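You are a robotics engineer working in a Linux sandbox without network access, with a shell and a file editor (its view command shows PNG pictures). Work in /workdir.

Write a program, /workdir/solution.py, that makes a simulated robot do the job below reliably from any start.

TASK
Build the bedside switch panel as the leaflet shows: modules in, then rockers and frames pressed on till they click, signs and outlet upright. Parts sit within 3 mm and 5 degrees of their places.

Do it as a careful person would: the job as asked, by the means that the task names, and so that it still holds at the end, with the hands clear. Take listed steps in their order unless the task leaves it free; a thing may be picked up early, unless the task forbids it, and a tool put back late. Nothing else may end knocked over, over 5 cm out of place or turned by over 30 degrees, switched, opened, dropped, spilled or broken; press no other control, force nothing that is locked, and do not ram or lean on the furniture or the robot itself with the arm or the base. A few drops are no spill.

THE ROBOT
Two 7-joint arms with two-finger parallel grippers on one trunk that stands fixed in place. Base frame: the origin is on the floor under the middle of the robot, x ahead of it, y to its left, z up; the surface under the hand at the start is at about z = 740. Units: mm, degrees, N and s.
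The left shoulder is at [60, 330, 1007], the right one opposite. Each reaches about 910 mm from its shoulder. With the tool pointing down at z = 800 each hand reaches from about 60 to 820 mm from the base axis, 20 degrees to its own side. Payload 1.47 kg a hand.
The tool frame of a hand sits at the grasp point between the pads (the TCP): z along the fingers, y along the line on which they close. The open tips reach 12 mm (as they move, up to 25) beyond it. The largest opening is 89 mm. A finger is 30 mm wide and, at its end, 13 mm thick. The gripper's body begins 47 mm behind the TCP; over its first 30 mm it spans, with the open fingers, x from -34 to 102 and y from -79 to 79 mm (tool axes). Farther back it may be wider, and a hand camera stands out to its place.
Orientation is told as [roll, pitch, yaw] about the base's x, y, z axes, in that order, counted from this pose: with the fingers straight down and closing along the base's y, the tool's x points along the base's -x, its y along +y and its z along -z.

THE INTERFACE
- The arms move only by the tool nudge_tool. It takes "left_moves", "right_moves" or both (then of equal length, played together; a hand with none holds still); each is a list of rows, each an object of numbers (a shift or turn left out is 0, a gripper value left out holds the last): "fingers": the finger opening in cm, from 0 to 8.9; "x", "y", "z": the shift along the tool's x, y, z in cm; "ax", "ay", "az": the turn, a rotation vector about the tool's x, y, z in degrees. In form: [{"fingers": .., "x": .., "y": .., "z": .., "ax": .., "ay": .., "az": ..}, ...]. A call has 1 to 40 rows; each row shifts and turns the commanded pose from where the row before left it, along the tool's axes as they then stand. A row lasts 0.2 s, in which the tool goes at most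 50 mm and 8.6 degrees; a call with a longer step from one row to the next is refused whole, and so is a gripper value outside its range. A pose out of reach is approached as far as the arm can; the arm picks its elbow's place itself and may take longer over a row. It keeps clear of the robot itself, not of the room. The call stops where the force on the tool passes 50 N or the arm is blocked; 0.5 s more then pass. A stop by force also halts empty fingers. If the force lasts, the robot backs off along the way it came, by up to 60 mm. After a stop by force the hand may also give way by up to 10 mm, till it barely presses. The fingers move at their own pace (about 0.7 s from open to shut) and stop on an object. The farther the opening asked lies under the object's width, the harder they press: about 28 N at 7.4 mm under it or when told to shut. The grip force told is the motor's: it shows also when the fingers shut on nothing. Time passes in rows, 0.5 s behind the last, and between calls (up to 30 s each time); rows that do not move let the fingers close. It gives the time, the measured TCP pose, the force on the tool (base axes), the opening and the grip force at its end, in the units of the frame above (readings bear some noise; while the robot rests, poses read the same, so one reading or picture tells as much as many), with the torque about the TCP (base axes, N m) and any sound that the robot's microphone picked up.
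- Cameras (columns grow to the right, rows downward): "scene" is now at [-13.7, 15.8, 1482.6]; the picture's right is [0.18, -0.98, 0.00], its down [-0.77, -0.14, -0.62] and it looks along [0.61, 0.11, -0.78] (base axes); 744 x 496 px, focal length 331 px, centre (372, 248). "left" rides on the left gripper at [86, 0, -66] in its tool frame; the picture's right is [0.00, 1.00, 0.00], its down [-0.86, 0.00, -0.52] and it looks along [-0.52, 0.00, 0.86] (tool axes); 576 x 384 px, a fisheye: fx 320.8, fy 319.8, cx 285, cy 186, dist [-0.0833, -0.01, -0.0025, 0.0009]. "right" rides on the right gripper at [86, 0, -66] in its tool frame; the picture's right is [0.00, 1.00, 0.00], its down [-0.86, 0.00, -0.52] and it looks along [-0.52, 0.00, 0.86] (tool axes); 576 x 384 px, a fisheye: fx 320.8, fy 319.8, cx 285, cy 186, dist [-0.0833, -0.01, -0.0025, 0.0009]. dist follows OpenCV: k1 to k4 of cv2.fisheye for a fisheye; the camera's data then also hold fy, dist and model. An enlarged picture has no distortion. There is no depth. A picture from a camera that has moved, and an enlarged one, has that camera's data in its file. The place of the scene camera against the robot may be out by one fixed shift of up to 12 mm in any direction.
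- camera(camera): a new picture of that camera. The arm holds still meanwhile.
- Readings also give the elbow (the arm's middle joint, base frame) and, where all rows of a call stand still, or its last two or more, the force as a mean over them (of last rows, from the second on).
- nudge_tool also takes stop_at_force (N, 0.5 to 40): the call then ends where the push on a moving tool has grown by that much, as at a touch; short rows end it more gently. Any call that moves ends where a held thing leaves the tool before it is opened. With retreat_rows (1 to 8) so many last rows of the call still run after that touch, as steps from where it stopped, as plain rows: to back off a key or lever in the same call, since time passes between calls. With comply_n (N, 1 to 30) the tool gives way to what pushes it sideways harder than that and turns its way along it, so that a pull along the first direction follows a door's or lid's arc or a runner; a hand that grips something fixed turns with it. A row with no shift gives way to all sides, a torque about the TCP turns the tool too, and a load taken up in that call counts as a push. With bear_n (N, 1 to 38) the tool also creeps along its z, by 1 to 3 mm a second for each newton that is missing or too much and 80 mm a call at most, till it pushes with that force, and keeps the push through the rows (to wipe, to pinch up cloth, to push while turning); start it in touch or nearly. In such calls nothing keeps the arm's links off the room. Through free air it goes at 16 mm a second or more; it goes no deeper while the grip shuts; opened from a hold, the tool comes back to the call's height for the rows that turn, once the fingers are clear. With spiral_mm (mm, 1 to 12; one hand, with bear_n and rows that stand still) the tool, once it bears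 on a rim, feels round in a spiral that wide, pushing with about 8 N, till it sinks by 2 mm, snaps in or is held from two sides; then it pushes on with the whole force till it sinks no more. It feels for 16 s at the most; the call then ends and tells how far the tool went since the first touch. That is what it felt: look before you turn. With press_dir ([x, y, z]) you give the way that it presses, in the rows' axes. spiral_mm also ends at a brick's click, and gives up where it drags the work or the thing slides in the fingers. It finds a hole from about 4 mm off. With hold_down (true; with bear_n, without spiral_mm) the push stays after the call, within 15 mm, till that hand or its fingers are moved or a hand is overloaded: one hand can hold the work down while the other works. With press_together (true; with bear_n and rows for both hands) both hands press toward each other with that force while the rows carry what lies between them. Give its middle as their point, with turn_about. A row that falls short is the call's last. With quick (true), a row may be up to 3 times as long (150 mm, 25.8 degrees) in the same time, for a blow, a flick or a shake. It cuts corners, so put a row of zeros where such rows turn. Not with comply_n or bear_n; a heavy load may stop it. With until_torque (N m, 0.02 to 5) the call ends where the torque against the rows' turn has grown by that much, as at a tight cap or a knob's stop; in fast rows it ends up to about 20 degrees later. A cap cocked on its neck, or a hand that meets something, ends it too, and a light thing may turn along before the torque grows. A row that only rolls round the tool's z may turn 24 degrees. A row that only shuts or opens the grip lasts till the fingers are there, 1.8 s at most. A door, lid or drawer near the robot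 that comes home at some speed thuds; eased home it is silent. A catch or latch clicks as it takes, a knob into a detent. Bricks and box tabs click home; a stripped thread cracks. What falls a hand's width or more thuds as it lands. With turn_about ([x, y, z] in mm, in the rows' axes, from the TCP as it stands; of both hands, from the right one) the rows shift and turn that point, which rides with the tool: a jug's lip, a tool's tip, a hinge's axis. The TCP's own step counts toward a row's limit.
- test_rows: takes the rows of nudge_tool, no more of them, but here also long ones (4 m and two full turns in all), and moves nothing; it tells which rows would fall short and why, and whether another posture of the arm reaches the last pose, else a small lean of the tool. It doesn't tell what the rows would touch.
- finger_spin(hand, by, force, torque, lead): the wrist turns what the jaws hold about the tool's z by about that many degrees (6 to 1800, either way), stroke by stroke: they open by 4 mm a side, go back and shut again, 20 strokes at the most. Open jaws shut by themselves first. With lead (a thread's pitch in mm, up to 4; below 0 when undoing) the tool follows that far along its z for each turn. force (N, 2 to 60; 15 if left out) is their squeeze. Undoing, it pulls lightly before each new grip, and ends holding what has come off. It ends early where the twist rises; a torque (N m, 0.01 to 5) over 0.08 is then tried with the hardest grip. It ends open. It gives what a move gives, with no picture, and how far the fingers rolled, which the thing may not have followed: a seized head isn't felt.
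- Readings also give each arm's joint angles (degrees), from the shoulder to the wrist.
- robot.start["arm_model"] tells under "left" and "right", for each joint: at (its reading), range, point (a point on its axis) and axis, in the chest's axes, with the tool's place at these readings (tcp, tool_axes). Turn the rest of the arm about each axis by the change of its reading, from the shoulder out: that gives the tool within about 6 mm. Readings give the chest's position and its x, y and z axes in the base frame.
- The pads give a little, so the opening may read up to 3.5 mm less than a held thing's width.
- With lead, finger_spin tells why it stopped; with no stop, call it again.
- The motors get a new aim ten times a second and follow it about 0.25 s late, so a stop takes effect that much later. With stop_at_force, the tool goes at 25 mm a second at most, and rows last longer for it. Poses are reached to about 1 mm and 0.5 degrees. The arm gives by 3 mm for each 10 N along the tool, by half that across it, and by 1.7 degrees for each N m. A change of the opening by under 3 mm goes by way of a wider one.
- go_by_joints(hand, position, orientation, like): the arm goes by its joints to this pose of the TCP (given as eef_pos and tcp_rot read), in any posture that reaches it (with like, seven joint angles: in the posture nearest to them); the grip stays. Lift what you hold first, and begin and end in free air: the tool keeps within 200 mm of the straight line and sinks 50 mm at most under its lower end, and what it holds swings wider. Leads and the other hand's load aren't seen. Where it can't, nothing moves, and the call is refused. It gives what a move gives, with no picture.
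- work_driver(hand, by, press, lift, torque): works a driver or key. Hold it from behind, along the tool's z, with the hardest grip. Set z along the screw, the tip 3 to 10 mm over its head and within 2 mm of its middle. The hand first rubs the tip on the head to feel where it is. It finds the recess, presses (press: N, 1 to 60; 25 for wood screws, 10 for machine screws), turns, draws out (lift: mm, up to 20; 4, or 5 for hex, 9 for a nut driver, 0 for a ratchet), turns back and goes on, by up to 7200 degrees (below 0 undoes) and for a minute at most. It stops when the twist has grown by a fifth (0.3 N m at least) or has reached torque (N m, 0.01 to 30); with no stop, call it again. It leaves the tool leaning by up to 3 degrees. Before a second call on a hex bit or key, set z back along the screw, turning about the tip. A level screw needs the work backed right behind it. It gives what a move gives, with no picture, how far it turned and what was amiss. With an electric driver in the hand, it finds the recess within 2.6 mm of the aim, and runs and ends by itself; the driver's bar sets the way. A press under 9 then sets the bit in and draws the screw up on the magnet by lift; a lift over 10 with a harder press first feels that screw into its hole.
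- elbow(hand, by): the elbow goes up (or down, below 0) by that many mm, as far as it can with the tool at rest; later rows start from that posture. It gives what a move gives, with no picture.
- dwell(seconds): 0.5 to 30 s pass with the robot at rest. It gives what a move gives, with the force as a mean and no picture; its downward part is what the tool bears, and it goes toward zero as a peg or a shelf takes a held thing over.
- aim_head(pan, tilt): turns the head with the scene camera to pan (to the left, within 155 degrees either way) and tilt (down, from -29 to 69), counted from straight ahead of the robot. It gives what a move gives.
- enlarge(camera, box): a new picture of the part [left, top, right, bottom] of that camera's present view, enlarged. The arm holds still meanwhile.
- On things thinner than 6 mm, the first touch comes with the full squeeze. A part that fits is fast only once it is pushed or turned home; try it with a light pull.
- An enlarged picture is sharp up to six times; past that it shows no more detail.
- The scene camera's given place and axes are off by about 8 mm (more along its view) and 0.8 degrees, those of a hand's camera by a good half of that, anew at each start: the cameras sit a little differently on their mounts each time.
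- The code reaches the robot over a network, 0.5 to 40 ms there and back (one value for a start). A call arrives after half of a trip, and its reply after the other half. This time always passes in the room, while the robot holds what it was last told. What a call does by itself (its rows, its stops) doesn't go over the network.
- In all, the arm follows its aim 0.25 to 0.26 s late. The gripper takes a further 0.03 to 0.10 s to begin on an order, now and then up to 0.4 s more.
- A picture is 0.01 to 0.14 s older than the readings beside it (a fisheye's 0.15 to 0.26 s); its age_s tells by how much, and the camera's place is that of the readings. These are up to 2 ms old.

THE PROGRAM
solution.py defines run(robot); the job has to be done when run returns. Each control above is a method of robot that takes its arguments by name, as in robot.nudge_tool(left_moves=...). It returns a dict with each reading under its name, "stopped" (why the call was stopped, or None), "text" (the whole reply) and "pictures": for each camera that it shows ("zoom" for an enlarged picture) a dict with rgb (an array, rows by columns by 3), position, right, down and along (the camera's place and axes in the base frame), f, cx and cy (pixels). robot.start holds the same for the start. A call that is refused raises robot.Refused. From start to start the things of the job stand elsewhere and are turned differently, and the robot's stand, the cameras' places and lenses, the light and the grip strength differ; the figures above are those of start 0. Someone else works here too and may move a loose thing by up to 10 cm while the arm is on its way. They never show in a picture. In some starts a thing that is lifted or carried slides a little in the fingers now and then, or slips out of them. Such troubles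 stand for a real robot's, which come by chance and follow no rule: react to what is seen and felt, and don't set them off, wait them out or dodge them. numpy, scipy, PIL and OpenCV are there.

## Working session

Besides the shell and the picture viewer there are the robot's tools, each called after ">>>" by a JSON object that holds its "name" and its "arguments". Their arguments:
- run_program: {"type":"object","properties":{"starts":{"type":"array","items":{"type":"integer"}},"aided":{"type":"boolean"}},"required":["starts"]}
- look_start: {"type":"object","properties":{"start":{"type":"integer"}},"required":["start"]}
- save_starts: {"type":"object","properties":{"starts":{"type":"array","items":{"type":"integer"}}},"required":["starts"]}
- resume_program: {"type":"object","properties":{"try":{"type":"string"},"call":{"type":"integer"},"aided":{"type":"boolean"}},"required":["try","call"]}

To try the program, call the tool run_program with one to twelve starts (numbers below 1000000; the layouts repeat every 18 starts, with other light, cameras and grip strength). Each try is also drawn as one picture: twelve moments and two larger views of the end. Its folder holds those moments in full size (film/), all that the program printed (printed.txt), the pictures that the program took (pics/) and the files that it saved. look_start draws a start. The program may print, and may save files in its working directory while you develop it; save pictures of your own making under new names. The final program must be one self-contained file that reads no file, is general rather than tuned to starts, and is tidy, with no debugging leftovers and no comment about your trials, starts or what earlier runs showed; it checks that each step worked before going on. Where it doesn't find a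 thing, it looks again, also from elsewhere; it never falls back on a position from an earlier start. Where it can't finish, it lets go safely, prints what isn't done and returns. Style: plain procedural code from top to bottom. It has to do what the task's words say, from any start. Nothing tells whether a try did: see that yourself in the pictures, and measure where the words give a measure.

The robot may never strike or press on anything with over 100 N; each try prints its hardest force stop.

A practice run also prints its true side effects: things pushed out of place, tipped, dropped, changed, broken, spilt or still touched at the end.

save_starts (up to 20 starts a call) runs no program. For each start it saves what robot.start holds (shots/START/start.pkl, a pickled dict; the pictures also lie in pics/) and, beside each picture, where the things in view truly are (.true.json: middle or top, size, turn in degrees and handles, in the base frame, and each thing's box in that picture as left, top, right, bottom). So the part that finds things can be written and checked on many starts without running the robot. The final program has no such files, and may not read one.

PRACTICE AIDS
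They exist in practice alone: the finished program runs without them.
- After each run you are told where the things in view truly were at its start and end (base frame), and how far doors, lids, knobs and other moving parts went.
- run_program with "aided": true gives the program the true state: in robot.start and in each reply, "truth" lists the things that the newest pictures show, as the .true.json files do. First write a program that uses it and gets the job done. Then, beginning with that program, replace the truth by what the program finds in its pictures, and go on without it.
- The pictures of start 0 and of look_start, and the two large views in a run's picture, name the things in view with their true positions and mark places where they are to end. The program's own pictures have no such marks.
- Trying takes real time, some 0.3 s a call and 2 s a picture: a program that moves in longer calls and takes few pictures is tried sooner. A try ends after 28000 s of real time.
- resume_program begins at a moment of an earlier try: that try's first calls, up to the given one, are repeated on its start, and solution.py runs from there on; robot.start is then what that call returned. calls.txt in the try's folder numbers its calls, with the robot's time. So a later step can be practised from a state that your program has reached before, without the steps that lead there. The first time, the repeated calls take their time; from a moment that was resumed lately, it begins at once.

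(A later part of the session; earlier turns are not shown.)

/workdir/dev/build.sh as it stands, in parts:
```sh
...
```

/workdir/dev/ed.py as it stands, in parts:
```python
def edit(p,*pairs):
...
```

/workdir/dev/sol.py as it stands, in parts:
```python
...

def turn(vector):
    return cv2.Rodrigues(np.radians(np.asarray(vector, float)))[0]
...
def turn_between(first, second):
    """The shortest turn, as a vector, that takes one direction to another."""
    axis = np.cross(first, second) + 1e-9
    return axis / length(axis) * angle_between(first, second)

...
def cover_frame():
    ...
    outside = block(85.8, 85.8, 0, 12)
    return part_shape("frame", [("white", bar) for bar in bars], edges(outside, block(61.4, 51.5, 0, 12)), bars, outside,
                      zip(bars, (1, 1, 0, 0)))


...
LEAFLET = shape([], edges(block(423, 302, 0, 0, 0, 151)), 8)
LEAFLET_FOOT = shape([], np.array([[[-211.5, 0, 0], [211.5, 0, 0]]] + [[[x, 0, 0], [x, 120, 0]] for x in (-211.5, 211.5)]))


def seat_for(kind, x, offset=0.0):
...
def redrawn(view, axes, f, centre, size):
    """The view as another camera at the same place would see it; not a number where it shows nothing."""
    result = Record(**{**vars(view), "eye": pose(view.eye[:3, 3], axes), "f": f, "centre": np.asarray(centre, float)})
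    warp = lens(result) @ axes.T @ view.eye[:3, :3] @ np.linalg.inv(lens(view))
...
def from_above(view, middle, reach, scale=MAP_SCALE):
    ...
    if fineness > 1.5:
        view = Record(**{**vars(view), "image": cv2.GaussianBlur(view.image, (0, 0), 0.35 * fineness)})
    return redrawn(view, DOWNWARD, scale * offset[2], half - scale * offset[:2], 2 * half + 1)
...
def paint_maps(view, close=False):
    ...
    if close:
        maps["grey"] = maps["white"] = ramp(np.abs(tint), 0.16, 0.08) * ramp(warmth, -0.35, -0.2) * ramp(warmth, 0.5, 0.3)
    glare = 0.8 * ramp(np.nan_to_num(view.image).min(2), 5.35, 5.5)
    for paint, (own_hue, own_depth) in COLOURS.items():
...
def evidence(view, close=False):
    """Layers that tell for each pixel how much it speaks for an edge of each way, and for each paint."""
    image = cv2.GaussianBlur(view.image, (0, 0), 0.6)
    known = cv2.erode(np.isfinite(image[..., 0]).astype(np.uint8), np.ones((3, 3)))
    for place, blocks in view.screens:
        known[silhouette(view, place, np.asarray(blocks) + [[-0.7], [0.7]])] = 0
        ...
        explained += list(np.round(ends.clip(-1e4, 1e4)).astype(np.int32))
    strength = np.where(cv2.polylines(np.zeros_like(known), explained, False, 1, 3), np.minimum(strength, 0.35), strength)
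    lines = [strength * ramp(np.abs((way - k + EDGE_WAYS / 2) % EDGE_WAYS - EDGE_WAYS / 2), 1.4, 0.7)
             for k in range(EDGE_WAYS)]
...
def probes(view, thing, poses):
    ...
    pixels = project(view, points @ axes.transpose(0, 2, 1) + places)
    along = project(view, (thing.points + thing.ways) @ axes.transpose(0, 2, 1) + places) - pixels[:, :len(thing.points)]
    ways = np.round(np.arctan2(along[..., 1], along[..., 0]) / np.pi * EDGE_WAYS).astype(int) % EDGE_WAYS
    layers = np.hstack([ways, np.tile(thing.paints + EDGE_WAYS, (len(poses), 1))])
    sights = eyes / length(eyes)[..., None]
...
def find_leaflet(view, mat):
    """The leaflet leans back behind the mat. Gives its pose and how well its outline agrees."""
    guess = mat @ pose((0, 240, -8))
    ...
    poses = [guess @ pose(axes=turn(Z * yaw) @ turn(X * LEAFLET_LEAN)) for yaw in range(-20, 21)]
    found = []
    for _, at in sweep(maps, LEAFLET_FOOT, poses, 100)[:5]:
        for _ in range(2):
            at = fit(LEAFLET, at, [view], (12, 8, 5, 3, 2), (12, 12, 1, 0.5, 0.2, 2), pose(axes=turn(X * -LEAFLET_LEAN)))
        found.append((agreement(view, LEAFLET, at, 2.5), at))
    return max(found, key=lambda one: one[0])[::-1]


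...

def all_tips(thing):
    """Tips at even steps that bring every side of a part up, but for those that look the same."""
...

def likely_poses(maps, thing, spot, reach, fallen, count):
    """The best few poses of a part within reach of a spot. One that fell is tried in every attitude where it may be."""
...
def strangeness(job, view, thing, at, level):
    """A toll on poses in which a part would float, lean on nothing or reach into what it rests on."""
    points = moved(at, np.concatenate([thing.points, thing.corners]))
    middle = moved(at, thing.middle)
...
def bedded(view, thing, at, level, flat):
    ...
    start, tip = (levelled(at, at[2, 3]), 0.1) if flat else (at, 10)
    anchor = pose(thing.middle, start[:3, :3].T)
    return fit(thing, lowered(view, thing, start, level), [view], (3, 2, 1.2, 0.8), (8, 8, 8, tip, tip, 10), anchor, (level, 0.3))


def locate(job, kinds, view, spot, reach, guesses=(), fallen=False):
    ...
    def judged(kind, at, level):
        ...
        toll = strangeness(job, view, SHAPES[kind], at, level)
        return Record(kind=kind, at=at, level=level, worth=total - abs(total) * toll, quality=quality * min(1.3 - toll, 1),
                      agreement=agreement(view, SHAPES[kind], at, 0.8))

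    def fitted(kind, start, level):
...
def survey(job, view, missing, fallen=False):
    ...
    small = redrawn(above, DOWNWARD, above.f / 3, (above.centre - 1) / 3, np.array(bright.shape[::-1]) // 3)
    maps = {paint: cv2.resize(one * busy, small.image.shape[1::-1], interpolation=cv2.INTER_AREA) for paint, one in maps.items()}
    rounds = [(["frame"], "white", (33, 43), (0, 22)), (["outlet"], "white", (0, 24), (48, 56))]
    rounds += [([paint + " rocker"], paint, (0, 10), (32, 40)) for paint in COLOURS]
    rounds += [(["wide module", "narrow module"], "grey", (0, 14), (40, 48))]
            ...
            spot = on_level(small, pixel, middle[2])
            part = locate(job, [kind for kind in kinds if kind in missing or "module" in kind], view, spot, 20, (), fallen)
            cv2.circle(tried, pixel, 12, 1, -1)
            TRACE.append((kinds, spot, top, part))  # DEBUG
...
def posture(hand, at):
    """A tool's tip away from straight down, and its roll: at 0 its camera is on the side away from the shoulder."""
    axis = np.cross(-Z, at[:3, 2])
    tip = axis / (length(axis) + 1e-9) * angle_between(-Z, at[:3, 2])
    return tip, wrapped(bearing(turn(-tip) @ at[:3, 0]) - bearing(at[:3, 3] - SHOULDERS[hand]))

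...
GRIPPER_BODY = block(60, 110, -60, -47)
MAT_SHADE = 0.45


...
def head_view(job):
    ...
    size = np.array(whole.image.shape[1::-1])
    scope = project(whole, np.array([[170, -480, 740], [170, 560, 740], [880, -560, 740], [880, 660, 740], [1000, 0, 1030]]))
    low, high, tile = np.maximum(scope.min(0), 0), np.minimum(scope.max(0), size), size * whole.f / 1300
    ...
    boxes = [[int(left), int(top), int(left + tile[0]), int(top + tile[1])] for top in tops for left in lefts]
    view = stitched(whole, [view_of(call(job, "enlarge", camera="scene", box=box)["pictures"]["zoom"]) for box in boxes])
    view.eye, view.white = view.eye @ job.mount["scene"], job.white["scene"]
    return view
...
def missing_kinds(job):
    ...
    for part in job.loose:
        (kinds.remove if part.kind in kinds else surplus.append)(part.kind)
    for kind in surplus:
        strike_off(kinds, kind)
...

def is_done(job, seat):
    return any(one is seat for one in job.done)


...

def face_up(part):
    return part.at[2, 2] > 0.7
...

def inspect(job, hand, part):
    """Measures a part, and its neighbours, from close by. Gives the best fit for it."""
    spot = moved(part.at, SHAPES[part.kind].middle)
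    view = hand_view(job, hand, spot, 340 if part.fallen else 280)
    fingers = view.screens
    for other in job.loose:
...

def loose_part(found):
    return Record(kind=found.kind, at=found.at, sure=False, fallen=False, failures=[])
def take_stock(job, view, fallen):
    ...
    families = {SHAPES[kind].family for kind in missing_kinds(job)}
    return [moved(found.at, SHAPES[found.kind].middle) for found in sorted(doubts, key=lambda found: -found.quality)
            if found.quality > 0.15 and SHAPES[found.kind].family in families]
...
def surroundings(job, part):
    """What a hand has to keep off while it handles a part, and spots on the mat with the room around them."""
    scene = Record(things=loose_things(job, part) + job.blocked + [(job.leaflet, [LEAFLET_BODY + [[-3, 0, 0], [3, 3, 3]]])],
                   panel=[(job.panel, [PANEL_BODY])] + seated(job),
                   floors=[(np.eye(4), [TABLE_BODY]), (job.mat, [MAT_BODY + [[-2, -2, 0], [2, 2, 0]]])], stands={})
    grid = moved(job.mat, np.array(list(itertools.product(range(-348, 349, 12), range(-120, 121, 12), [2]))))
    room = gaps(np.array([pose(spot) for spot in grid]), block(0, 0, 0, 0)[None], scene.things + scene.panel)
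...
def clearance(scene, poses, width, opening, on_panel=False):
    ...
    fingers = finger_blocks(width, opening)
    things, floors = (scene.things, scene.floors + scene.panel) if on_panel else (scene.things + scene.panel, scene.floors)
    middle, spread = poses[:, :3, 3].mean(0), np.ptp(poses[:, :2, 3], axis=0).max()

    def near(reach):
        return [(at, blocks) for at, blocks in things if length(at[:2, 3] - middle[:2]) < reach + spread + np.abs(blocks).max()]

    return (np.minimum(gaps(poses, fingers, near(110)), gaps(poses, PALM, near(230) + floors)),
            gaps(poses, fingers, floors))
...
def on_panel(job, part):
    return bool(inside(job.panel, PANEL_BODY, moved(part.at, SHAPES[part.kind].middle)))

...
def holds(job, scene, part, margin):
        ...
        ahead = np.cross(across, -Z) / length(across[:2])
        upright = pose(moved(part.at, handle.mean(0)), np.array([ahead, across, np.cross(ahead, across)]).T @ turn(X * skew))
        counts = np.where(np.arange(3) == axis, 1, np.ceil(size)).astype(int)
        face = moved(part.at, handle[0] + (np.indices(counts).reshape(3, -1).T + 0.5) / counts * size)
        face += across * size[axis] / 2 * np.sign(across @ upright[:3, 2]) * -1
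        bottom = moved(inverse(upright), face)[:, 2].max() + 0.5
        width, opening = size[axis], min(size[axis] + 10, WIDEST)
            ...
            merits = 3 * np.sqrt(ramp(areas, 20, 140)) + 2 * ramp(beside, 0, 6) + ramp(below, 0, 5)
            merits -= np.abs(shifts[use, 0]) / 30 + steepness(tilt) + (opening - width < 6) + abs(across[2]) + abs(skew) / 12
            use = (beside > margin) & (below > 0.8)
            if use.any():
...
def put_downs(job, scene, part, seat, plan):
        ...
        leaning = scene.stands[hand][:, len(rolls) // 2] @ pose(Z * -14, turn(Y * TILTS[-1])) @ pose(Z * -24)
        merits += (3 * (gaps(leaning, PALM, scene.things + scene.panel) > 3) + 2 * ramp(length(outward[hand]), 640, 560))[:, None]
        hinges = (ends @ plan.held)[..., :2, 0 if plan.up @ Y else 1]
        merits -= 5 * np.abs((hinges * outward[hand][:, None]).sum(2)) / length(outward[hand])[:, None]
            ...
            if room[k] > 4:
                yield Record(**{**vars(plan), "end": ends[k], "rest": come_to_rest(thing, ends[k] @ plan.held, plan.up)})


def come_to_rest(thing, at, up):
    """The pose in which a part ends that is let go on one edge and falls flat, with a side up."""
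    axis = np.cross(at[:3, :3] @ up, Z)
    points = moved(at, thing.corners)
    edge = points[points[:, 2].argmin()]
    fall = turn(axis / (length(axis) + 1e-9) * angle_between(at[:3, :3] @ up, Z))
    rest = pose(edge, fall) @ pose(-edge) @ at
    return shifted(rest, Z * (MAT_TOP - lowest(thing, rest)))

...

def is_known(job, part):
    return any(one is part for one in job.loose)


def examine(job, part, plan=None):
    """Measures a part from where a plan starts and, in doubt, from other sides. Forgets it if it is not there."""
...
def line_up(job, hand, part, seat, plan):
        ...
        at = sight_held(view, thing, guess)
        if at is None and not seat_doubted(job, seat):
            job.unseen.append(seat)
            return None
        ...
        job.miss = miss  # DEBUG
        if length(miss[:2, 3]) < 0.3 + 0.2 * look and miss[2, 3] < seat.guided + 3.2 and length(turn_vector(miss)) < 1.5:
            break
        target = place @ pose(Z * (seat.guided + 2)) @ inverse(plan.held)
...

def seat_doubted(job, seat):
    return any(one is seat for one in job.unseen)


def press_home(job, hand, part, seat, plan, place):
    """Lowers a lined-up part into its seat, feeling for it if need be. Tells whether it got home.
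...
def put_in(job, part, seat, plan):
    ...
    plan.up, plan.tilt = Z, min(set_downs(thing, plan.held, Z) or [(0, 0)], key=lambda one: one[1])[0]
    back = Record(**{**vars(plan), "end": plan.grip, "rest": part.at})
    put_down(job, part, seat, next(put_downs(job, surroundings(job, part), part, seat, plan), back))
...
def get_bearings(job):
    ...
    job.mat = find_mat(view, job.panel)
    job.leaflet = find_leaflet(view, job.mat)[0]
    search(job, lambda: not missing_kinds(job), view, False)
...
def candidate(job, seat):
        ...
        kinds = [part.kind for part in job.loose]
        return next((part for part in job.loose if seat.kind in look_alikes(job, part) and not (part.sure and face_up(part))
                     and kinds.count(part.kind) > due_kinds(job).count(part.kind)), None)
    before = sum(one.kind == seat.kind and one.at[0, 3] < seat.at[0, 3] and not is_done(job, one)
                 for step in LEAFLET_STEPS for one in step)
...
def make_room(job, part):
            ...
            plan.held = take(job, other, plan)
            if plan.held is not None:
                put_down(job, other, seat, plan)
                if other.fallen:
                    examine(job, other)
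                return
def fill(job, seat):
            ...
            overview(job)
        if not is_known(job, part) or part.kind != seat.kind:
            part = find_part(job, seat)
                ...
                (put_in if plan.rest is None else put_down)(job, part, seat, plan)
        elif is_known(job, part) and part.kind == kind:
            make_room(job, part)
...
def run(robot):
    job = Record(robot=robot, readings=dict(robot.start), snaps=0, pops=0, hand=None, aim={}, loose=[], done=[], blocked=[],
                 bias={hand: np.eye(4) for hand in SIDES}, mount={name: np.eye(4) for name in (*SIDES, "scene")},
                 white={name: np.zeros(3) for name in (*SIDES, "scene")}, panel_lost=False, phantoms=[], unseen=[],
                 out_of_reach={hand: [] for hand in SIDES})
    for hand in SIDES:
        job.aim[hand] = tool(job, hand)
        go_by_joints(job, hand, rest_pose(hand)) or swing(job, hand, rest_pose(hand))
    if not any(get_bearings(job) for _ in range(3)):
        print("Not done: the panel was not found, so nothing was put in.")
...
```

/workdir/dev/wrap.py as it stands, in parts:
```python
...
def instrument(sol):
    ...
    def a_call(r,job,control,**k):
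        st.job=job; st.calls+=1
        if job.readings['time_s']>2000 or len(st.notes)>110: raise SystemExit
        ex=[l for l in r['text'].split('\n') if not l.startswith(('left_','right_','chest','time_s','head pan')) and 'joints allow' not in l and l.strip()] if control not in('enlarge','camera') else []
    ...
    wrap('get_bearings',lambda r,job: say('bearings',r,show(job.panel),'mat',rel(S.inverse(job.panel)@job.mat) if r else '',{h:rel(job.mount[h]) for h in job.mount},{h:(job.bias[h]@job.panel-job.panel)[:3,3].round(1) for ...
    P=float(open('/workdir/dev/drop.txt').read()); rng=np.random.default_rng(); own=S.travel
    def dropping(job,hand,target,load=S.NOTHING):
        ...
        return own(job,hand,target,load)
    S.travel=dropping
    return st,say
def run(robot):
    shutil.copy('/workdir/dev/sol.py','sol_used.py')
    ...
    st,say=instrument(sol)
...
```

>>> {"name": "resume_program", "arguments": {"try": "025_start42", "call": 677, "aided": true}}

```text
start 42: the program ran to its end; ended at 920 s after 40 calls; force stops 0; side effects: none; picture: runs/029_start42/film.png
truly, at the start (base frame, mm): wide switch module middle [519.0, 11.0, 767.0], turned 54.0 degrees; wide switch module middle [522.0, -182.0, 767.0], turned 110.0 degrees; wide switch module middle [548.0, 275.0, 767.0], turned -23.0 degrees; wide switch module middle [459.0, -182.0, 767.0], turned 6.0 degrees; narrow switch module middle [419.0, 75.0, 767.0], turned -12.0 degrees; narrow switch module middle [589.0, -123.0, 762.0], turned 94.0 degrees; narrow switch module middle [448.0, 7.0, 767.0], turned 176.0 degrees; outlet module middle [448.0, -293.0, 768.0], turned -90.0 degrees; wide rocker middle [518.0, -66.0, 754.0], turned 66.0 degrees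; wide rocker middle [528.0, 80.0, 754.0], turned -90.0 degrees; wide rocker middle [594.0, -277.0, 744.0], turned 175.0 degrees; wide rocker middle [591.0, 42.0, 744.0], turned -178.0 degrees; narrow rocker middle [619.0, 206.0, 744.0], turned -31.0 degrees; narrow rocker middle [563.0, -388.0, 754.0], turned 126.0 degrees; narrow rocker middle [586.0, -32.0, 744.0], turned -16.0 degrees; cover frame middle [285.0, 219.0, 756.0], turned -18.0 degrees
truly, at the end (base frame, mm): outlet module middle [326.0, -196.0, 774.0], turned -91.0 degrees; wide rocker middle [329.0, 86.0, 790.0], turned -90.0 degrees; wide rocker middle [328.0, 56.0, 790.0], turned -90.0 degrees; wide rocker middle [327.0, -3.0, 790.0], turned -90.0 degrees; wide rocker middle [327.0, -33.0, 790.0], turned -90.0 degrees; narrow rocker middle [326.0, -87.0, 790.0], turned -92.0 degrees; narrow rocker middle [326.0, -107.0, 790.0], turned -92.0 degrees; narrow rocker middle [326.0, -127.0, 790.0], turned -92.0 degrees; cover frame middle [327.0, -18.0, 784.0], turned -91.0 degrees; cover frame middle [326.0, -107.0, 784.0], turned 88.0 degrees; cover frame middle [329.0, 71.0, 785.0], turned -90.0 degrees; cover frame middle [439.0, -443.0, 756.0], turned -6.0 degrees; panel base middle [327.0, -63.0, 764.0], turned -91.0 degrees; switch parts board middle [415.0, -60.0, 745.0], turned -90.0 degrees; leaflet middle [729.0, -74.0, 873.0], turned -89.0 degrees; yellow cloth middle [419.0, 465.0, 746.0]
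'pop, pop'
   [325.6, -106.7, 792.3] F [0.2, 0.0, 0.4] op 88.6 []
   [325.8, -106.5, 806.2] F [-0.2, 0.1, -1.4] op 88.6 []
   [325.3, -105.8, 838.9] F [-0.4, 0.2, 0.4] op 88.6 []
  yellow rocker 24 [327.1, -77.5, 820.5] F [0.4, -0.6, 1.3] op 0.2 ['heard: snap', 'stopped in row 10 (right hand): the force on the t']
yellow rocker 24 10 2 right 6.7
  purple rocker 65 [325.9, -117.8, 820.5] F [-1.1, -0.6, 1.6] op 0.2 ['heard: snap', 'stopped in row 11 (right hand): the force on the t']
purple rocker 65 11 2 right 9.6
  frame 44 [326.3, -106.9, 811.5] F [0.0, -0.6, -0.5] op 58.1 ['stopped in row 10 (right hand): the force on the t']
frame 44 11 2 right 9.6
  yellow rocker 44 [327.0, -97.6, 820.6] F [-1.0, 0.1, 0.1] op 0.1 ['heard: snap', 'stopped in row 10 (right hand): the force on the t']
yellow rocker 44 12 2 right 8.2
  frame 44 [326.8, -106.8, 811.6] F [0.7, 0.0, 0.2] op 58.0 ['stopped in row 10 (right hand): the force on the t']
  frame 44 [327.5, -105.7, 817.2] F [-0.6, 0.8, 0.3] op 58.1 ['stopped in row 2 (right hand): the held thing left']
frame 44 12 2 right 9.8
     narrow rocker [326.0, -87.0, 790.0] -92.0 0
     narrow rocker [326.0, -107.0, 790.0] -92.0 0
     narrow rocker [326.0, -127.0, 790.0] -92.0 0
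     cover frame [327.0, -18.0, 784.0] -91.0 0
     cover frame [326.0, -107.0, 784.0] 88.0 0
     cover frame [329.0, 71.0, 785.0] -90.0 0
     cover frame [439.0, -443.0, 756.0] -6.0 0
```

```bash
cd /workdir; awk 'length>120{print FILENAME": "FNR": "length}' src/*.py; cat > /tmp/e1.py <<'EOF'
import sys; sys.path.insert(0,'/workdir/dev')
from ed import edit
edit('dev/wrap.py',
 "P=float(open('/workdir/dev/drop.txt').read());","P,P2=map(float,open('/workdir/dev/drop.txt').read().split());",
 "    S.travel=dropping\n","""    S.travel=dropping
    own2=S.line_up
    def slipping(job,hand,part,seat,plan):
        if rng.random()>=P2: return own2(job,hand,part,seat,plan)
        low=rng.random()<.6
        if low and own2(job,hand,part,seat,plan) is None: return None
        if not low: S.glide(job,hand,S.shifted(job.aim[hand],Z*-rng.uniform(0,25)))
        S.set_fingers(job,hand,plan.width+4); S.rise(job,hand,12); S.set_fingers(job,hand,plan.width-7.5); note('INJECT','low' if low else 'high',part.kind)
    S.line_up=slipping
""",
 ">2000 or len(st.notes)>110",">3000 or len(st.notes)>200")
EOF
python3 /tmp/e1.py; echo "0 0.3" > dev/drop.txt
```

```text
src/02_models.py: 72: 121
src/02_models.py: 94: 123
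src/04_find.py: 28: 122
src/04_find.py: 58: 122
src/04_find.py: 85: 121
src/04_find.py: 152: 121
src/04_find.py: 196: 134
src/04_find.py: 201: 121
src/04_find.py: 254: 130
src/04_find.py: 262: 123
src/04_find.py: 325: 129
src/04_find.py: 343: 123
src/06_look.py: 30: 125
src/06_look.py: 34: 121
src/06_look.py: 202: 122
src/06_look.py: 208: 128
src/07_plan.py: 34: 124
src/07_plan.py: 50: 123
src/07_plan.py: 54: 128
src/07_plan.py: 139: 125
src/07_plan.py: 158: 125
src/07_plan.py: 225: 130
src/07_plan.py: 235: 121
src/08_handle.py: 214: 121
src/09_job.py: 62: 124
src/09_job.py: 143: 124
```

```bash
cd /workdir; cp dev/sol.py dev/sol_before_tidy.py; cat > /tmp/e1.py <<'EOF'
import sys; sys.path.insert(0,'/workdir/dev')
from ed import edit
edit('src/02_models.py',
 '''    return part_shape("frame", [("white", bar) for bar in bars], edges(outside, block(61.4, 51.5, 0, 12)), bars, outside,
                      zip(bars, (1, 1, 0, 0)))
''','''    return part_shape("frame", [("white", bar) for bar in bars], edges(outside, block(61.4, 51.5, 0, 12)),
                      bars, outside, zip(bars, (1, 1, 0, 0)))
''',
 '''LEAFLET_FOOT = shape([], np.array([[[-211.5, 0, 0], [211.5, 0, 0]]] + [[[x, 0, 0], [x, 120, 0]] for x in (-211.5, 211.5)]))
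''','''LEAFLET_FOOT = shape([], np.array([[[-211.5, 0, 0], [211.5, 0, 0]]]
                                  + [[[x, 0, 0], [x, 120, 0]] for x in (-211.5, 211.5)]))
''')
edit('src/04_find.py',
 '''        maps["grey"] = maps["white"] = ramp(np.abs(tint), 0.16, 0.08) * ramp(warmth, -0.35, -0.2) * ramp(warmth, 0.5, 0.3)
''','''        pale = ramp(np.abs(tint), 0.16, 0.08) * ramp(warmth, -0.35, -0.2) * ramp(warmth, 0.5, 0.3)
        maps["grey"] = maps["white"] = pale
''',
 '''    """Layers that tell for each pixel how much it speaks for an edge of each way, and for each paint."""
''','''    """Layers that tell for each pixel how much it speaks for an edge of each way, and for each paint.

    The edges of a backdrop, and lines longer than any part, count for little."""
''',
 '''    strength = np.where(cv2.polylines(np.zeros_like(known), explained, False, 1, 3), np.minimum(strength, 0.35), strength)
''','''    explained = cv2.polylines(np.zeros_like(known), explained, False, 1, 3)
    strength = np.where(explained, np.minimum(strength, 0.35), strength)
''',
 '''    along = project(view, (thing.points + thing.ways) @ axes.transpose(0, 2, 1) + places) - pixels[:, :len(thing.points)]
''','''    along = project(view, (thing.points + thing.ways) @ axes.transpose(0, 2, 1) + places)
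    along -= pixels[:, :len(thing.points)]
''',
 '''            at = fit(LEAFLET, at, [view], (12, 8, 5, 3, 2), (12, 12, 1, 0.5, 0.2, 2), pose(axes=turn(X * -LEAFLET_LEAN)))
''','''            at = fit(LEAFLET, at, [view], (12, 8, 5, 3, 2), (12, 12, 1, 0.5, 0.2, 2), standing)
''',
 '''    found = []
    for _, at in sweep(maps, LEAFLET_FOOT''','''    standing, found = pose(axes=turn(X * -LEAFLET_LEAN)), []
    for _, at in sweep(maps, LEAFLET_FOOT''',
 '''The leaflet leans back behind the mat. Gives its pose and how well its outline agrees.''','''The pose of the leaflet, which leans back behind the mat.''',
 '''    return max(found, key=lambda one: one[0])[::-1]
''','''    return max(found, key=lambda one: one[0])[1]
''',
 ('def all_tips(','def likely_poses('),
 '''def all_tips(thing, count=100):
    """Tips at even steps that bring every side of a part up; a module's ends look alike, and a frame stays flat."""
    heights = np.linspace(1, -1, count)
    around = np.arange(count) * math.pi * (3 - math.sqrt(5))
    ups = np.c_[np.c_[np.cos(around), np.sin(around)] * np.sqrt(1 - heights ** 2)[:, None], heights]
    ups = np.concatenate([ups[ups[:, 1] >= 0] if thing.family == "module" else ups, thing.rests])
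    return [turn_between(up, Z) for up in ups if thing.family != "frame" or up[2] > 0.6]


def attitudes(thing, tips):
    """Each tip, turned in steps about the vertical till the part looks the same again."""
    def yaws(tip):
        if thing.family == "frame":
            return range(0, 180, 6)
        return range(0, 180 if thing.family == "module" and length(tip) < 20 else 360, 10)

    return [turn(Z * yaw) @ turn(tip) for tip in tips for yaw in yaws(tip)]


''',
 '''    anchor = pose(thing.middle, start[:3, :3].T)
    return fit(thing, lowered(view, thing, start, level), [view], (3, 2, 1.2, 0.8), (8, 8, 8, tip, tip, 10), anchor, (level, 0.3))
''','''    return fit(thing, lowered(view, thing, start, level), [view], (3, 2, 1.2, 0.8), (8, 8, 8, tip, tip, 10),
               pose(thing.middle, start[:3, :3].T), (level, 0.3))
''',
 '''        return Record(kind=kind, at=at, level=level, worth=total - abs(total) * toll, quality=quality * min(1.3 - toll, 1),
                      agreement=agreement(view, SHAPES[kind], at, 0.8))
''','''        return Record(kind=kind, at=at, level=level, worth=total - abs(total) * toll,
                      quality=quality * min(1.3 - toll, 1), agreement=agreement(view, SHAPES[kind], at, 0.8))
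''',
 '''    maps = {paint: cv2.resize(one * busy, small.image.shape[1::-1], interpolation=cv2.INTER_AREA) for paint, one in maps.items()}
''','''    maps = {paint: cv2.resize(one * busy, small.image.shape[1::-1], interpolation=cv2.INTER_AREA)
            for paint, one in maps.items()}
''',
 '''            part = locate(job, [kind for kind in kinds if kind in missing or "module" in kind], view, spot, 20, (), fallen)
''','''            wanted = [kind for kind in kinds if kind in missing or "module" in kind]
            part = locate(job, wanted, view, spot, 20, (), fallen)
''')
edit('src/05_arms.py',
 '''    axis = np.cross(-Z, at[:3, 2])
    tip = axis / (length(axis) + 1e-9) * angle_between(-Z, at[:3, 2])
''','''    tip = turn_between(-Z, at[:3, 2])
''')
edit('src/06_look.py',
 ('    scope = project(whole, np.array([[170','    view = stitched('),
 '''    scope = project(whole, WORKPLACE)
    low, high, tile = np.maximum(scope.min(0), 0), np.minimum(scope.max(0), size), size * whole.f / 1300
    lefts, tops = (np.linspace(low[k], high[k] - tile[k], math.ceil((high[k] - low[k]) / tile[k])) for k in (0, 1))
    boxes = [[int(left), int(top), int(left + tile[0]), int(top + tile[1])] for top in tops for left in lefts]
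    tiles = [view_of(call(job, "enlarge", camera="scene", box=box)["pictures"]["zoom"]) for box in boxes]
''',
 '''    view = stitched(whole, [view_of(call(job, "enlarge", camera="scene", box=box)["pictures"]["zoom"]) for box in boxes])
''','''    view = stitched(whole, tiles)
''',
 '''MAT_SHADE = 0.45
''','''WORKPLACE = np.array([[170, -480, 740], [170, 560, 740], [880, -560, 740], [880, 660, 740], [1000, 0, 1030]])
MAT_SHADE = 0.45
''',
 '''        (kinds.remove if part.kind in kinds else surplus.append)(part.kind)
''','''        if part.kind in kinds:
            kinds.remove(part.kind)
        else:
            surplus.append(part.kind)
''',
 ('def inspect(','def loose_part('),
 '''def measure_neighbours(job, view, part):
    """Makes sure of the parts around one, as far as a close view shows them."""
    fingers, spot = view.screens, middle_of(part)
    for other in job.loose:
        pixel = project(view, middle_of(other))
        shown = length(middle_of(other) - spot) < 100 and 50 < pixel.min() and pixel.max() < 500
        if shown and other is not part and not other.sure:
            view.screens = fingers + known_things(job, other)
            found = locate(job, [other.kind], view, middle_of(other), 10, [other.at])
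            if beyond_doubt(found):
                other.at, other.sure = found.at, True
    view.screens = fingers


def inspect(job, hand, part):
    """The best fit for a part from close by: as and where it was seen, else in any attitude, else farther around."""
    def sought(kinds, middle, reach, any_attitude):
        view.screens, view.backdrops = fingers + known_things(job, part), []
        if middle[2] > PANEL_TOP - 10 and inside(job.panel, PANEL_BODY, middle, reach):
            view.screens = fingers + loose_things(job, part)
            panel = fit(assembly(job), job.panel, [view], (3, 2, 1.2, 0.8), (2, 2, 2, 0.2, 0.2, 0.5))
            view.backdrops = [(panel, assembly(job))]
        return locate(job, kinds, view, middle, reach, [part.at], any_attitude)

    spot, twins, fits = middle_of(part), look_alikes(job, part), []
    view = hand_view(job, hand, spot, 340 if part.fallen else 280)
    fingers = view.screens
    measure_neighbours(job, view, part)
    for any_attitude in () if part.fallen else (False, True):
        fits.append(sought([part.kind] + (twins if any_attitude or face_up(part) else []), spot, 14, any_attitude))
        if beyond_doubt(fits[-1]):
            return fits[-1]
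    for level in (MAT_TOP, PANEL_TOP) if inside(job.panel, PANEL_BODY, spot, 80) else (MAT_TOP,):
        fits.append(sought([part.kind], np.r_[spot[:2], level + SHAPES[part.kind].middle[2]], 80, True))
    return max(fits, key=lambda found: found.worth)


''',
 '''def face_up(part):''','''def middle_of(part):
    return moved(part.at, SHAPES[part.kind].middle)


def face_up(part):''',
 '''    return [moved(found.at, SHAPES[found.kind].middle) for found in sorted(''','''    return [middle_of(found) for found in sorted(''')
edit('src/07_plan.py',
 '''    scene = Record(things=loose_things(job, part) + job.blocked + [(job.leaflet, [LEAFLET_BODY + [[-3, 0, 0], [3, 3, 3]]])],
                   panel=[(job.panel, [PANEL_BODY])] + seated(job),
                   floors=[(np.eye(4), [TABLE_BODY]), (job.mat, [MAT_BODY + [[-2, -2, 0], [2, 2, 0]]])], stands={})
''','''    leaflet, mat = LEAFLET_BODY + [[-3, 0, 0], [3, 3, 3]], MAT_BODY + [[-2, -2, 0], [2, 2, 0]]
    scene = Record(things=loose_things(job, part) + job.blocked + [(job.leaflet, [leaflet])],
                   panel=[(job.panel, [PANEL_BODY])] + seated(job),
                   floors=[(np.eye(4), [TABLE_BODY]), (job.mat, [mat])], stands={})
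''',
 '''    things, floors = (scene.things, scene.floors + scene.panel) if on_panel else (scene.things + scene.panel, scene.floors)
''','''    things = scene.things + ([] if on_panel else scene.panel)
    floors = scene.floors + (scene.panel if on_panel else [])
''',
 '''        return [(at, blocks) for at, blocks in things if length(at[:2, 3] - middle[:2]) < reach + spread + np.abs(blocks).max()]
''','''        return [(at, blocks) for at, blocks in things
                if length(at[:2, 3] - middle[:2]) < reach + spread + np.abs(blocks).max()]
''',
 '''inside(job.panel, PANEL_BODY, moved(part.at, SHAPES[part.kind].middle))''','''inside(job.panel, PANEL_BODY, middle_of(part))''',
 '''        upright = pose(moved(part.at, handle.mean(0)), np.array([ahead, across, np.cross(ahead, across)]).T @ turn(X * skew))
''','''        axes = np.array([ahead, across, np.cross(ahead, across)]).T
        upright = pose(moved(part.at, handle.mean(0)), axes @ turn(X * skew))
''',
 '''        face += across * size[axis] / 2 * np.sign(across @ upright[:3, 2]) * -1
''','''        face -= across * size[axis] / 2 * np.sign(across @ upright[:3, 2])
''',
 '''            merits -= np.abs(shifts[use, 0]) / 30 + steepness(tilt) + (opening - width < 6) + abs(across[2]) + abs(skew) / 12
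''','''            merits -= np.abs(shifts[use, 0]) / 30 + steepness(tilt) + abs(across[2]) + abs(skew) / 12
            merits -= opening - width < 6
''',
 '''        merits += (3 * (gaps(leaning, PALM, scene.things + scene.panel) > 3) + 2 * ramp(length(outward[hand]), 640, 560))[:, None]
''','''        merits += 3 * (gaps(leaning, PALM, scene.things + scene.panel) > 3)[:, None]
        merits += 2 * ramp(length(outward[hand]), 640, 560)[:, None]
''',
 '''                yield Record(**{**vars(plan), "end": ends[k], "rest": come_to_rest(thing, ends[k] @ plan.held, plan.up)})
''','''                yield changed(plan, end=ends[k], rest=come_to_rest(thing, ends[k] @ plan.held, plan.up))
''',
 '''    axis = np.cross(at[:3, :3] @ up, Z)
    points = moved''','''    points = moved''',
 '''    fall = turn(axis / (length(axis) + 1e-9) * angle_between(at[:3, :3] @ up, Z))
    rest = pose(edge, fall) @ pose(-edge) @ at
''','''    rest = pose(edge, turn(turn_between(at[:3, :3] @ up, Z))) @ pose(-edge) @ at
''')
edit('src/01_head.py',
 '''def turn(vector):''','''def changed(record, **fields):
    return Record(**{**vars(record), **fields})


def turn(vector):''')
edit('src/03_vision.py',
 '''Record(**{**vars(view), "eye": pose(view.eye[:3, 3], axes), "f": f, "centre": np.asarray(centre, float)})''',
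 '''changed(view, eye=pose(view.eye[:3, 3], axes), f=f, centre=np.asarray(centre, float))''',
 '''Record(**{**vars(view), "image": cv2.GaussianBlur(view.image, (0, 0), 0.35 * fineness)})''',
 '''changed(view, image=cv2.GaussianBlur(view.image, (0, 0), 0.35 * fineness))''')
edit('src/08_handle.py',
 '''Record(**{**vars(plan), "end": plan.grip, "rest": part.at})''','''changed(plan, end=plan.grip, rest=part.at)''',
 '''        spot = moved(part.at, SHAPES[part.kind].middle)
        hand, hover = (plan.hand, over_grip(plan)) if plan and not roll else overlook(job, spot, 130, roll)
''','''        hand, hover = (plan.hand, over_grip(plan)) if plan and not roll else overlook(job, middle_of(part), 130, roll)
''',
 '''        if length(miss[:2, 3]) < 0.3 + 0.2 * look and miss[2, 3] < seat.guided + 3.2 and length(turn_vector(miss)) < 1.5:
''','''        aligned = length(miss[:2, 3]) < 0.3 + 0.2 * look and length(turn_vector(miss)) < 1.5
        if aligned and miss[2, 3] < seat.guided + 3.2:
''',
 '''        if at is None and not seat_doubted(job, seat):
''','''        if at is None and not among(seat, job.unseen):
''',
 '''def seat_doubted(job, seat):
    return any(one is seat for one in job.unseen)


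''','',
 '''def is_known(job, part):
    return any(one is part for one in job.loose)


''','')
edit('src/01_head.py','''def turn(vector):''','''def among(record, records):
    return any(one is record for one in records)


def turn(vector):''')
edit('src/06_look.py','''def is_done(job, seat):
    return any(one is seat for one in job.done)
''','''def is_done(job, seat):
    return among(seat, job.done)
''')
edit('src/09_job.py',
 'job.leaflet = find_leaflet(view, job.mat)[0]','job.leaflet = find_leaflet(view, job.mat)',
 '''        return next((part for part in job.loose if seat.kind in look_alikes(job, part) and not (part.sure and face_up(part))
                     and kinds.count(part.kind) > due_kinds(job).count(part.kind)), None)
''','''        spare = [part for part in job.loose if kinds.count(part.kind) > due_kinds(job).count(part.kind)]
        doubtful = [part for part in spare if not (part.sure and face_up(part))]
        return next((part for part in doubtful if seat.kind in look_alikes(job, part)), None)
''',
 'if not is_known(job, part) or','if not among(part, job.loose) or',
 'elif is_known(job, part) and','elif among(part, job.loose) and',
 '''            if plan.held is not None:
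                (put_in if plan.rest is None else put_down)(job, part, seat, plan)
''','''            if plan.held is not None:
                deliver = put_in if plan.rest is None else put_down
                deliver(job, part, seat, plan)
''',
 '''    job = Record(robot=robot, readings=dict(robot.start), snaps=0, pops=0, hand=None, aim={}, loose=[], done=[], blocked=[],
                 bias={hand: np.eye(4) for hand in SIDES}, mount={name: np.eye(4) for name in (*SIDES, "scene")},
                 white={name: np.zeros(3) for name in (*SIDES, "scene")}, panel_lost=False, phantoms=[], unseen=[],
                 out_of_reach={hand: [] for hand in SIDES})
''','''    cameras = (*SIDES, "scene")
    job = Record(robot=robot, readings=dict(robot.start), snaps=0, pops=0, hand=None, aim={},
                 loose=[], done=[], blocked=[], phantoms=[], unseen=[], panel_lost=False,
                 bias={hand: np.eye(4) for hand in SIDES}, out_of_reach={hand: [] for hand in SIDES},
                 mount={name: np.eye(4) for name in cameras}, white={name: np.zeros(3) for name in cameras})
''',
 '''        go_by_joints(job, hand, rest_pose(hand)) or swing(job, hand, rest_pose(hand))
''','''        if not go_by_joints(job, hand, rest_pose(hand)):
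            swing(job, hand, rest_pose(hand))
''')
EOF
python3 /tmp/e1.py; sh dev/build.sh; awk 'length>120{print FILENAME": "FNR": "length}' src/*.py; grep -n "is_known\|seat_doubted" src/*.py dev/wrap.py
cd dev; python3 - <<'EOF'
import sol as S, sol_before_tidy as B, numpy as np
for k,t in S.SHAPES.items():
    a,b=np.array(S.all_tips(t)),np.array(B.all_tips(B.SHAPES[k])); 
    c,d=np.array(S.attitudes(t,S.usual_tips(t,1))),np.array(B.attitudes(t,B.usual_tips(t,1)))
    print(k,a.shape,b.shape,np.abs(a-b).max() if a.shape==b.shape else '',np.abs(c-d).max())
for v in ([0,0,0],[1e-7,0,0],[10,20,30]):
    at=S.pose((400,100,900),S.turn(v)@S.TOOL_DOWN); print(S.posture('left',at),B.posture('left',at))
print(S.turn_between(-S.Z,S.Z))
EOF
```

```text
1948 dev/sol.py
wide module (65, 3) (65, 3) 0.048693825442754246 0.0
narrow module (65, 3) (65, 3) 0.048693825442754246 0.0
outlet (110, 3) (110, 3) 0.048693825442754246 0.0
red rocker (106, 3) (106, 3) 0.048693825442754246 0.0
green rocker (106, 3) (106, 3) 0.048693825442754246 0.0
blue rocker (106, 3) (106, 3) 0.048693825442754246 0.0
orange rocker (106, 3) (106, 3) 0.048693825442754246 0.0
yellow rocker (106, 3) (106, 3) 0.048693825442754246 0.0
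purple rocker (106, 3) (106, 3) 0.048693825442754246 0.0
frame (21, 3) (21, 3) 0.0031853406960378194 0.0
(array([0., 0., 0.]), -145.92280471986925) (array([ 0., -0.,  0.]), -145.92280471986925)
(array([8.88980747e-08, 3.23815712e-08, 3.23815712e-08]), -145.92280475225084) (array([ 6.35744966e-08, -0.00000000e+00,  0.00000000e+00]), -145.92280471986925)
(array([4.35900422e+00, 2.16681403e+01, 5.87418584e-08]), -115.54157775548866) (array([ 4.35900417, 21.6681403 , -0.        ]), -115.54157768942939)
[103.92304845 103.92304845 103.92304845]
```

```bash
cd /workdir; python3 - <<'EOF'
import sys; sys.path.insert(0,'/workdir/dev')
from ed import edit
edit('src/01_head.py','axis = np.cross(first, second) + 1e-9\n','axis = np.cross(first, second) + 1e-9 * np.cross(first, (1, 2, 3))\n')
EOF
sh dev/build.sh; cd dev; python3 -c "
import sol as S; print(S.turn(S.turn_between(-S.Z,S.Z))@-S.Z)"; cat t31.py | head -30; timeout 300 python3 t32.py 025_start42 87 91 025_start39 23 2>&1 | tail -12; cd ..; cp dev/solution_wrap.py solution.py; cat dev/drop.txt
```

```text
1948 dev/sol.py
[5.47678698e-17 1.09535740e-16 1.00000000e+00]
from t19 import *
import multiprocessing as mp,os
cv2.setNumThreads(1)
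def one(a):
    run,(n,kind,guess,scr,r),held=a
    v=load(run,n); v.screens=scr; th=SHAPES[kind]; middle=pose(th.middle)
    kin=v.tool@held
    if r is not None and alike(kin,guess,30,20):
        sight=moved(guess,th.middle)-v.eye[:3,3]; guess=shifted(guess,sight*(moved(kin,th.middle)[2]-moved(guess,th.middle)[2])/sight[2])
    at=sight_held(v,th,guess)
    d=None if at is None else (moved(at,th.middle)-moved(guess,th.middle))@guess[:3,:3]
    if at is None or abs(d[2])>.6 or abs(d[0])>1.6 or not alike(at,guess,9,5): print(run,n,kind,d,None if at is None else turn_vector(inverse(guess)@at),round(v.note,2),flush=True)
    return v.note
if __name__=='__main__':
    jobs=[]
    for r in sorted(glob.glob('/workdir/runs/02[01]*')):
        run=os.path.basename(r); last=-5
        for h in helds(run):
            if h[0]!=last+1: held=inverse(load(run,h[0]).tool)@h[2]
            last=h[0]; jobs.append((run,h,held))
    print(np.percentile(mp.Pool(2).map(one,jobs),(0,1,5,50)))
025_start42 87 frame  1.5s
* 14 frame [ 294.3 -407.5  749.4] yaw 96.4 up [-0. -0.  1.] L750 w568 q0.76 a1.00
025_start42 91 frame  2.6s
* 14 frame [ 438.8 -443.6  749.1] yaw 174.4 up [-0.  0.  1.] L750 w577 q0.77 a0.99
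025_start39 23 wide module  7.9s
* 14 wide module [690.1 -56.6 741. ] yaw 169.3 up [ 0.05 -0.02  1.  ] L740 w180 q0.61 a0.91
0 0.3
```

>>> {"name": "run_program", "arguments": {"starts": [56,61,64,70]}}

```text
start 56: the program ran to its end; ended at 939 s after 721 calls; force stops 0; side effects: none; picture: runs/030_start56/film.png
truly, at the start (base frame, mm): wide switch module middle [591.0, 131.0, 757.0], turned 173.0 degrees; wide switch module middle [430.0, -196.0, 767.0], turned 77.0 degrees; wide switch module middle [398.0, 239.0, 767.0], turned -103.0 degrees; wide switch module middle [561.0, -54.0, 767.0], turned 131.0 degrees; narrow switch module middle [344.0, 357.0, 753.0], turned -76.0 degrees; narrow switch module middle [476.0, -71.0, 767.0], turned -173.0 degrees; narrow switch module middle [418.0, 92.0, 767.0], turned 178.0 degrees; outlet module middle [591.0, -385.0, 764.0], turned 23.0 degrees; wide rocker middle [434.0, -144.0, 754.0], turned -80.0 degrees; wide rocker middle [477.0, 141.0, 754.0], turned -49.0 degrees; wide rocker middle [524.0, -161.0, 754.0], turned 73.0 degrees; wide rocker middle [495.0, 22.0, 754.0], turned 151.0 degrees; narrow rocker middle [561.0, 297.0, 754.0], turned -16.0 degrees; narrow rocker middle [514.0, -355.0, 754.0], turned 43.0 degrees; narrow rocker middle [447.0, -284.0, 754.0], turned 41.0 degrees; cover frame middle [284.0, 222.0, 756.0], turned 179.0 degrees
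truly, at the end (base frame, mm): wide switch module middle [330.0, 58.0, 773.0], turned -90.0 degrees; wide switch module middle [330.0, -31.0, 773.0], turned -90.0 degrees; wide switch module middle [330.0, 88.0, 773.0], turned -89.0 degrees; wide switch module middle [331.0, -1.0, 773.0], turned 90.0 degrees; narrow switch module middle [331.0, -84.0, 773.0], turned 91.0 degrees; narrow switch module middle [330.0, -105.0, 773.0], turned -89.0 degrees; narrow switch module middle [426.0, -349.0, 759.0], turned 177.0 degrees; outlet module middle [330.0, -194.0, 774.0], turned -90.0 degrees; wide rocker middle [434.0, -144.0, 754.0], turned -80.0 degrees; wide rocker middle [477.0, 141.0, 754.0], turned -49.0 degrees; wide rocker middle [524.0, -161.0, 754.0], turned 73.0 degrees; wide rocker middle [495.0, 22.0, 754.0], turned 151.0 degrees; narrow rocker middle [561.0, 297.0, 754.0], turned -16.0 degrees; narrow rocker middle [533.0, -229.0, 754.0], turned 102.0 degrees; narrow rocker middle [461.0, -217.0, 754.0], turned 106.0 degrees; cover frame middle [284.0, 222.0, 756.0], turned 179.0 degrees
Slipped out of the fingers: outlet
Slipped out of the fingers: narrow module
Slipped out of the fingers: narrow module
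ABORT
real 1756 cpu 226; refused right [ 274.7 -153.9  870.7] y39 u[ 44  36 -82]; rig

start 61: the program ran to its end; ended at 3030 s after 800 calls; force stops 0; side effects: none; picture: runs/030_start61/film.png
truly, at the start (base frame, mm): wide switch module middle [642.0, 152.0, 767.0], turned -107.0 degrees; wide switch module middle [548.0, -65.0, 767.0], turned -90.0 degrees; wide switch module middle [548.0, 332.0, 767.0], turned -90.0 degrees; wide switch module middle [548.0, 2.0, 767.0], turned -90.0 degrees; narrow switch module middle [668.0, 444.0, 767.0], turned -8.0 degrees; narrow switch module middle [561.0, 78.0, 767.0], turned -62.0 degrees; narrow switch module middle [335.0, 160.0, 757.0], turned 172.0 degrees; outlet module middle [652.0, -65.0, 768.0], turned 176.0 degrees; wide rocker middle [645.0, 45.0, 754.0], turned -105.0 degrees; wide rocker middle [539.0, 221.0, 754.0], turned -106.0 degrees; wide rocker middle [660.0, -7.0, 754.0], turned -97.0 degrees; wide rocker middle [652.0, 214.0, 754.0], turned 79.0 degrees; narrow rocker middle [389.0, 461.0, 754.0], turned -23.0 degrees; narrow rocker middle [674.0, -191.0, 753.0], turned 92.0 degrees; narrow rocker middle [666.0, 374.0, 754.0], turned -133.0 degrees; cover frame middle [425.0, 375.0, 756.0], turned -90.0 degrees
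truly, at the end (base frame, mm): wide switch module middle [430.0, 208.0, 773.0], turned -90.0 degrees; wide switch module middle [430.0, 120.0, 773.0], turned -90.0 degrees; wide switch module middle [430.0, 238.0, 773.0], turned -90.0 degrees; wide switch module middle [430.0, 150.0, 773.0], turned -90.0 degrees; narrow switch module middle [430.0, 66.0, 773.0], turned -91.0 degrees; narrow switch module middle [433.0, 25.0, 788.0], turned -90.0 degrees; narrow switch module middle [431.0, 45.0, 773.0], turned 90.0 degrees; outlet module middle [430.0, -43.0, 774.0], turned -90.0 degrees; wide rocker middle [645.0, 45.0, 754.0], turned -104.0 degrees; wide rocker middle [539.0, 221.0, 754.0], turned -106.0 degrees; wide rocker middle [660.0, -7.0, 754.0], turned -97.0 degrees; wide rocker middle [652.0, 214.0, 754.0], turned 79.0 degrees; narrow rocker middle [389.0, 461.0, 754.0], turned -23.0 degrees; narrow rocker middle [675.0, -191.0, 753.0], turned 92.0 degrees; narrow rocker middle [666.0, 374.0, 754.0], turned -133.0 degrees; cover frame middle [425.0, 375.0, 756.0], turned -90.0 degrees
Slipped out of the fingers: wide module
Slipped out of the fingers: wide module
Slipped out of the fingers: wide module
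Slipped out of the fingers: narrow module
ABORT
real 5539 cpu 2404; refused left [368.7 178.4 872.5] y-26 u[ 51 -25 -82]; INJECT

start 64: the program ran to its end; ended at 3025 s after 968 calls; force stops 0; side effects: none; picture: runs/030_start64/film.png
truly, at the start (base frame, mm): wide switch module middle [548.0, 132.0, 767.0], turned -90.0 degrees; wide switch module middle [548.0, -65.0, 767.0], turned -90.0 degrees; wide switch module middle [667.0, 360.0, 767.0], turned 9.0 degrees; wide switch module middle [557.0, 19.0, 767.0], turned -2.0 degrees; narrow switch module middle [639.0, 106.0, 767.0], turned -4.0 degrees; narrow switch module middle [548.0, 67.0, 767.0], turned -90.0 degrees; narrow switch module middle [548.0, 202.0, 767.0], turned -90.0 degrees; outlet module middle [633.0, -151.0, 768.0], turned -8.0 degrees; wide rocker middle [664.0, 16.0, 754.0], turned -2.0 degrees; wide rocker middle [697.0, 130.0, 744.0], turned 176.0 degrees; wide rocker middle [682.0, -231.0, 751.0], turned 119.0 degrees; wide rocker middle [621.0, 198.0, 754.0], turned -115.0 degrees; narrow rocker middle [666.0, 273.0, 754.0], turned 100.0 degrees; narrow rocker middle [642.0, -76.0, 754.0], turned -44.0 degrees; narrow rocker middle [594.0, 319.0, 754.0], turned -65.0 degrees; cover frame middle [451.0, 416.0, 756.0], turned 162.0 degrees
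truly, at the end (base frame, mm): wide switch module middle [431.0, 208.0, 773.0], turned -90.0 degrees; wide switch module middle [430.0, 119.0, 773.0], turned -90.0 degrees; wide switch module middle [431.0, 238.0, 773.0], turned -90.0 degrees; wide switch module middle [430.0, 150.0, 773.0], turned 89.0 degrees; narrow switch module middle [431.0, 45.0, 773.0], turned -90.0 degrees; narrow switch module middle [431.0, 25.0, 773.0], turned -90.0 degrees; narrow switch module middle [430.0, 66.0, 773.0], turned -90.0 degrees; outlet module middle [430.0, -44.0, 774.0], turned -90.0 degrees; wide rocker middle [431.0, 238.0, 791.0], turned -91.0 degrees; wide rocker middle [697.0, 130.0, 744.0], turned 176.0 degrees; wide rocker middle [430.0, 150.0, 790.0], turned -90.0 degrees; wide rocker middle [430.0, 119.0, 790.0], turned -92.0 degrees; narrow rocker middle [666.0, 273.0, 754.0], turned 100.0 degrees; narrow rocker middle [642.0, -76.0, 754.0], turned -44.0 degrees; narrow rocker middle [594.0, 319.0, 754.0], turned -65.0 degrees; cover frame middle [451.0, 416.0, 756.0], turned 162.0 degrees
Slipped out of the fingers: narrow module
Slipped out of the fingers: red rocker
Slipped out of the fingers: blue rocker
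Slipped out of the fingers: orange rocker
ABORT
real 5857 cpu 2490; refused left [368.5 178.1 866.3] y-26 u[ 51 -25 -82]; INJECT

start 70: the program ran to its end; ended at 126 s after 70 calls; force stops 0; side effects: none; picture: runs/030_start70/film.png
truly, at the start (base frame, mm): wide switch module middle [639.0, 18.0, 757.0], turned -13.0 degrees; wide switch module middle [463.0, -306.0, 767.0], turned -143.0 degrees; wide switch module middle [383.0, 374.0, 767.0], turned -2.0 degrees; wide switch module middle [498.0, -98.0, 767.0], turned -90.0 degrees; narrow switch module middle [580.0, 141.0, 767.0], turned -84.0 degrees; narrow switch module middle [488.0, -20.0, 767.0], turned -31.0 degrees; narrow switch module middle [295.0, -114.0, 757.0], turned 178.0 degrees; outlet module middle [358.0, -387.0, 768.0], turned -106.0 degrees; wide rocker middle [484.0, -230.0, 754.0], turned 76.0 degrees; wide rocker middle [661.0, 266.0, 744.0], turned -115.0 degrees; wide rocker middle [571.0, -242.0, 754.0], turned 6.0 degrees; wide rocker middle [578.0, 60.0, 754.0], turned -90.0 degrees; narrow rocker middle [568.0, -53.0, 754.0], turned 64.0 degrees; narrow rocker middle [484.0, -379.0, 754.0], turned -123.0 degrees; narrow rocker middle [506.0, 104.0, 754.0], turned 167.0 degrees; cover frame middle [345.0, 267.0, 756.0], turned -168.0 degrees
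truly, at the end (base frame, mm): wide switch module middle [639.0, 18.0, 757.0], turned -13.0 degrees; wide switch module middle [463.0, -306.0, 767.0], turned -143.0 degrees; wide switch module middle [384.0, 135.0, 792.0], turned -100.0 degrees; wide switch module middle [498.0, -98.0, 767.0], turned -90.0 degrees; narrow switch module middle [580.0, 141.0, 767.0], turned -84.0 degrees; narrow switch module middle [488.0, -20.0, 767.0], turned -31.0 degrees; narrow switch module middle [295.0, -114.0, 757.0], turned 178.0 degrees; outlet module middle [358.0, -387.0, 768.0], turned -106.0 degrees; wide rocker middle [484.0, -230.0, 754.0], turned 76.0 degrees; wide rocker middle [661.0, 266.0, 744.0], turned -115.0 degrees; wide rocker middle [571.0, -242.0, 754.0], turned 6.0 degrees; wide rocker middle [578.0, 60.0, 754.0], turned -90.0 degrees; narrow rocker middle [568.0, -53.0, 754.0], turned 64.0 degrees; narrow rocker middle [484.0, -379.0, 754.0], turned -123.0 degrees; narrow rocker middle [506.0, 104.0, 754.0], turned 167.0 degrees; cover frame middle [345.0, 267.0, 756.0], turned -168.0 degrees
Slipped out of the fingers: wide module
CRASH 18, in g
    if after: after(r,*a,**k)
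              ~~~~~^^^^^^^^^^
  File "/workdir/dev/wrap.py", line 63, in a_seat
    say('  seat','None' if r is None else rel(S.inverse(st.b)@r),f'a{getattr(job,"note",0):.2f}','' if r is None or st.held is None else 'MISS '+rel(S.inverse(r)@st.held)); st.held=None
                                                                                                                    ^^^^^^^
AttributeError: 'types.SimpleNamespace' object has no attribute 'held'

real 273 cpu 52; INJECT high wide module; DROP wide module [378.1 140.6 857.9
```

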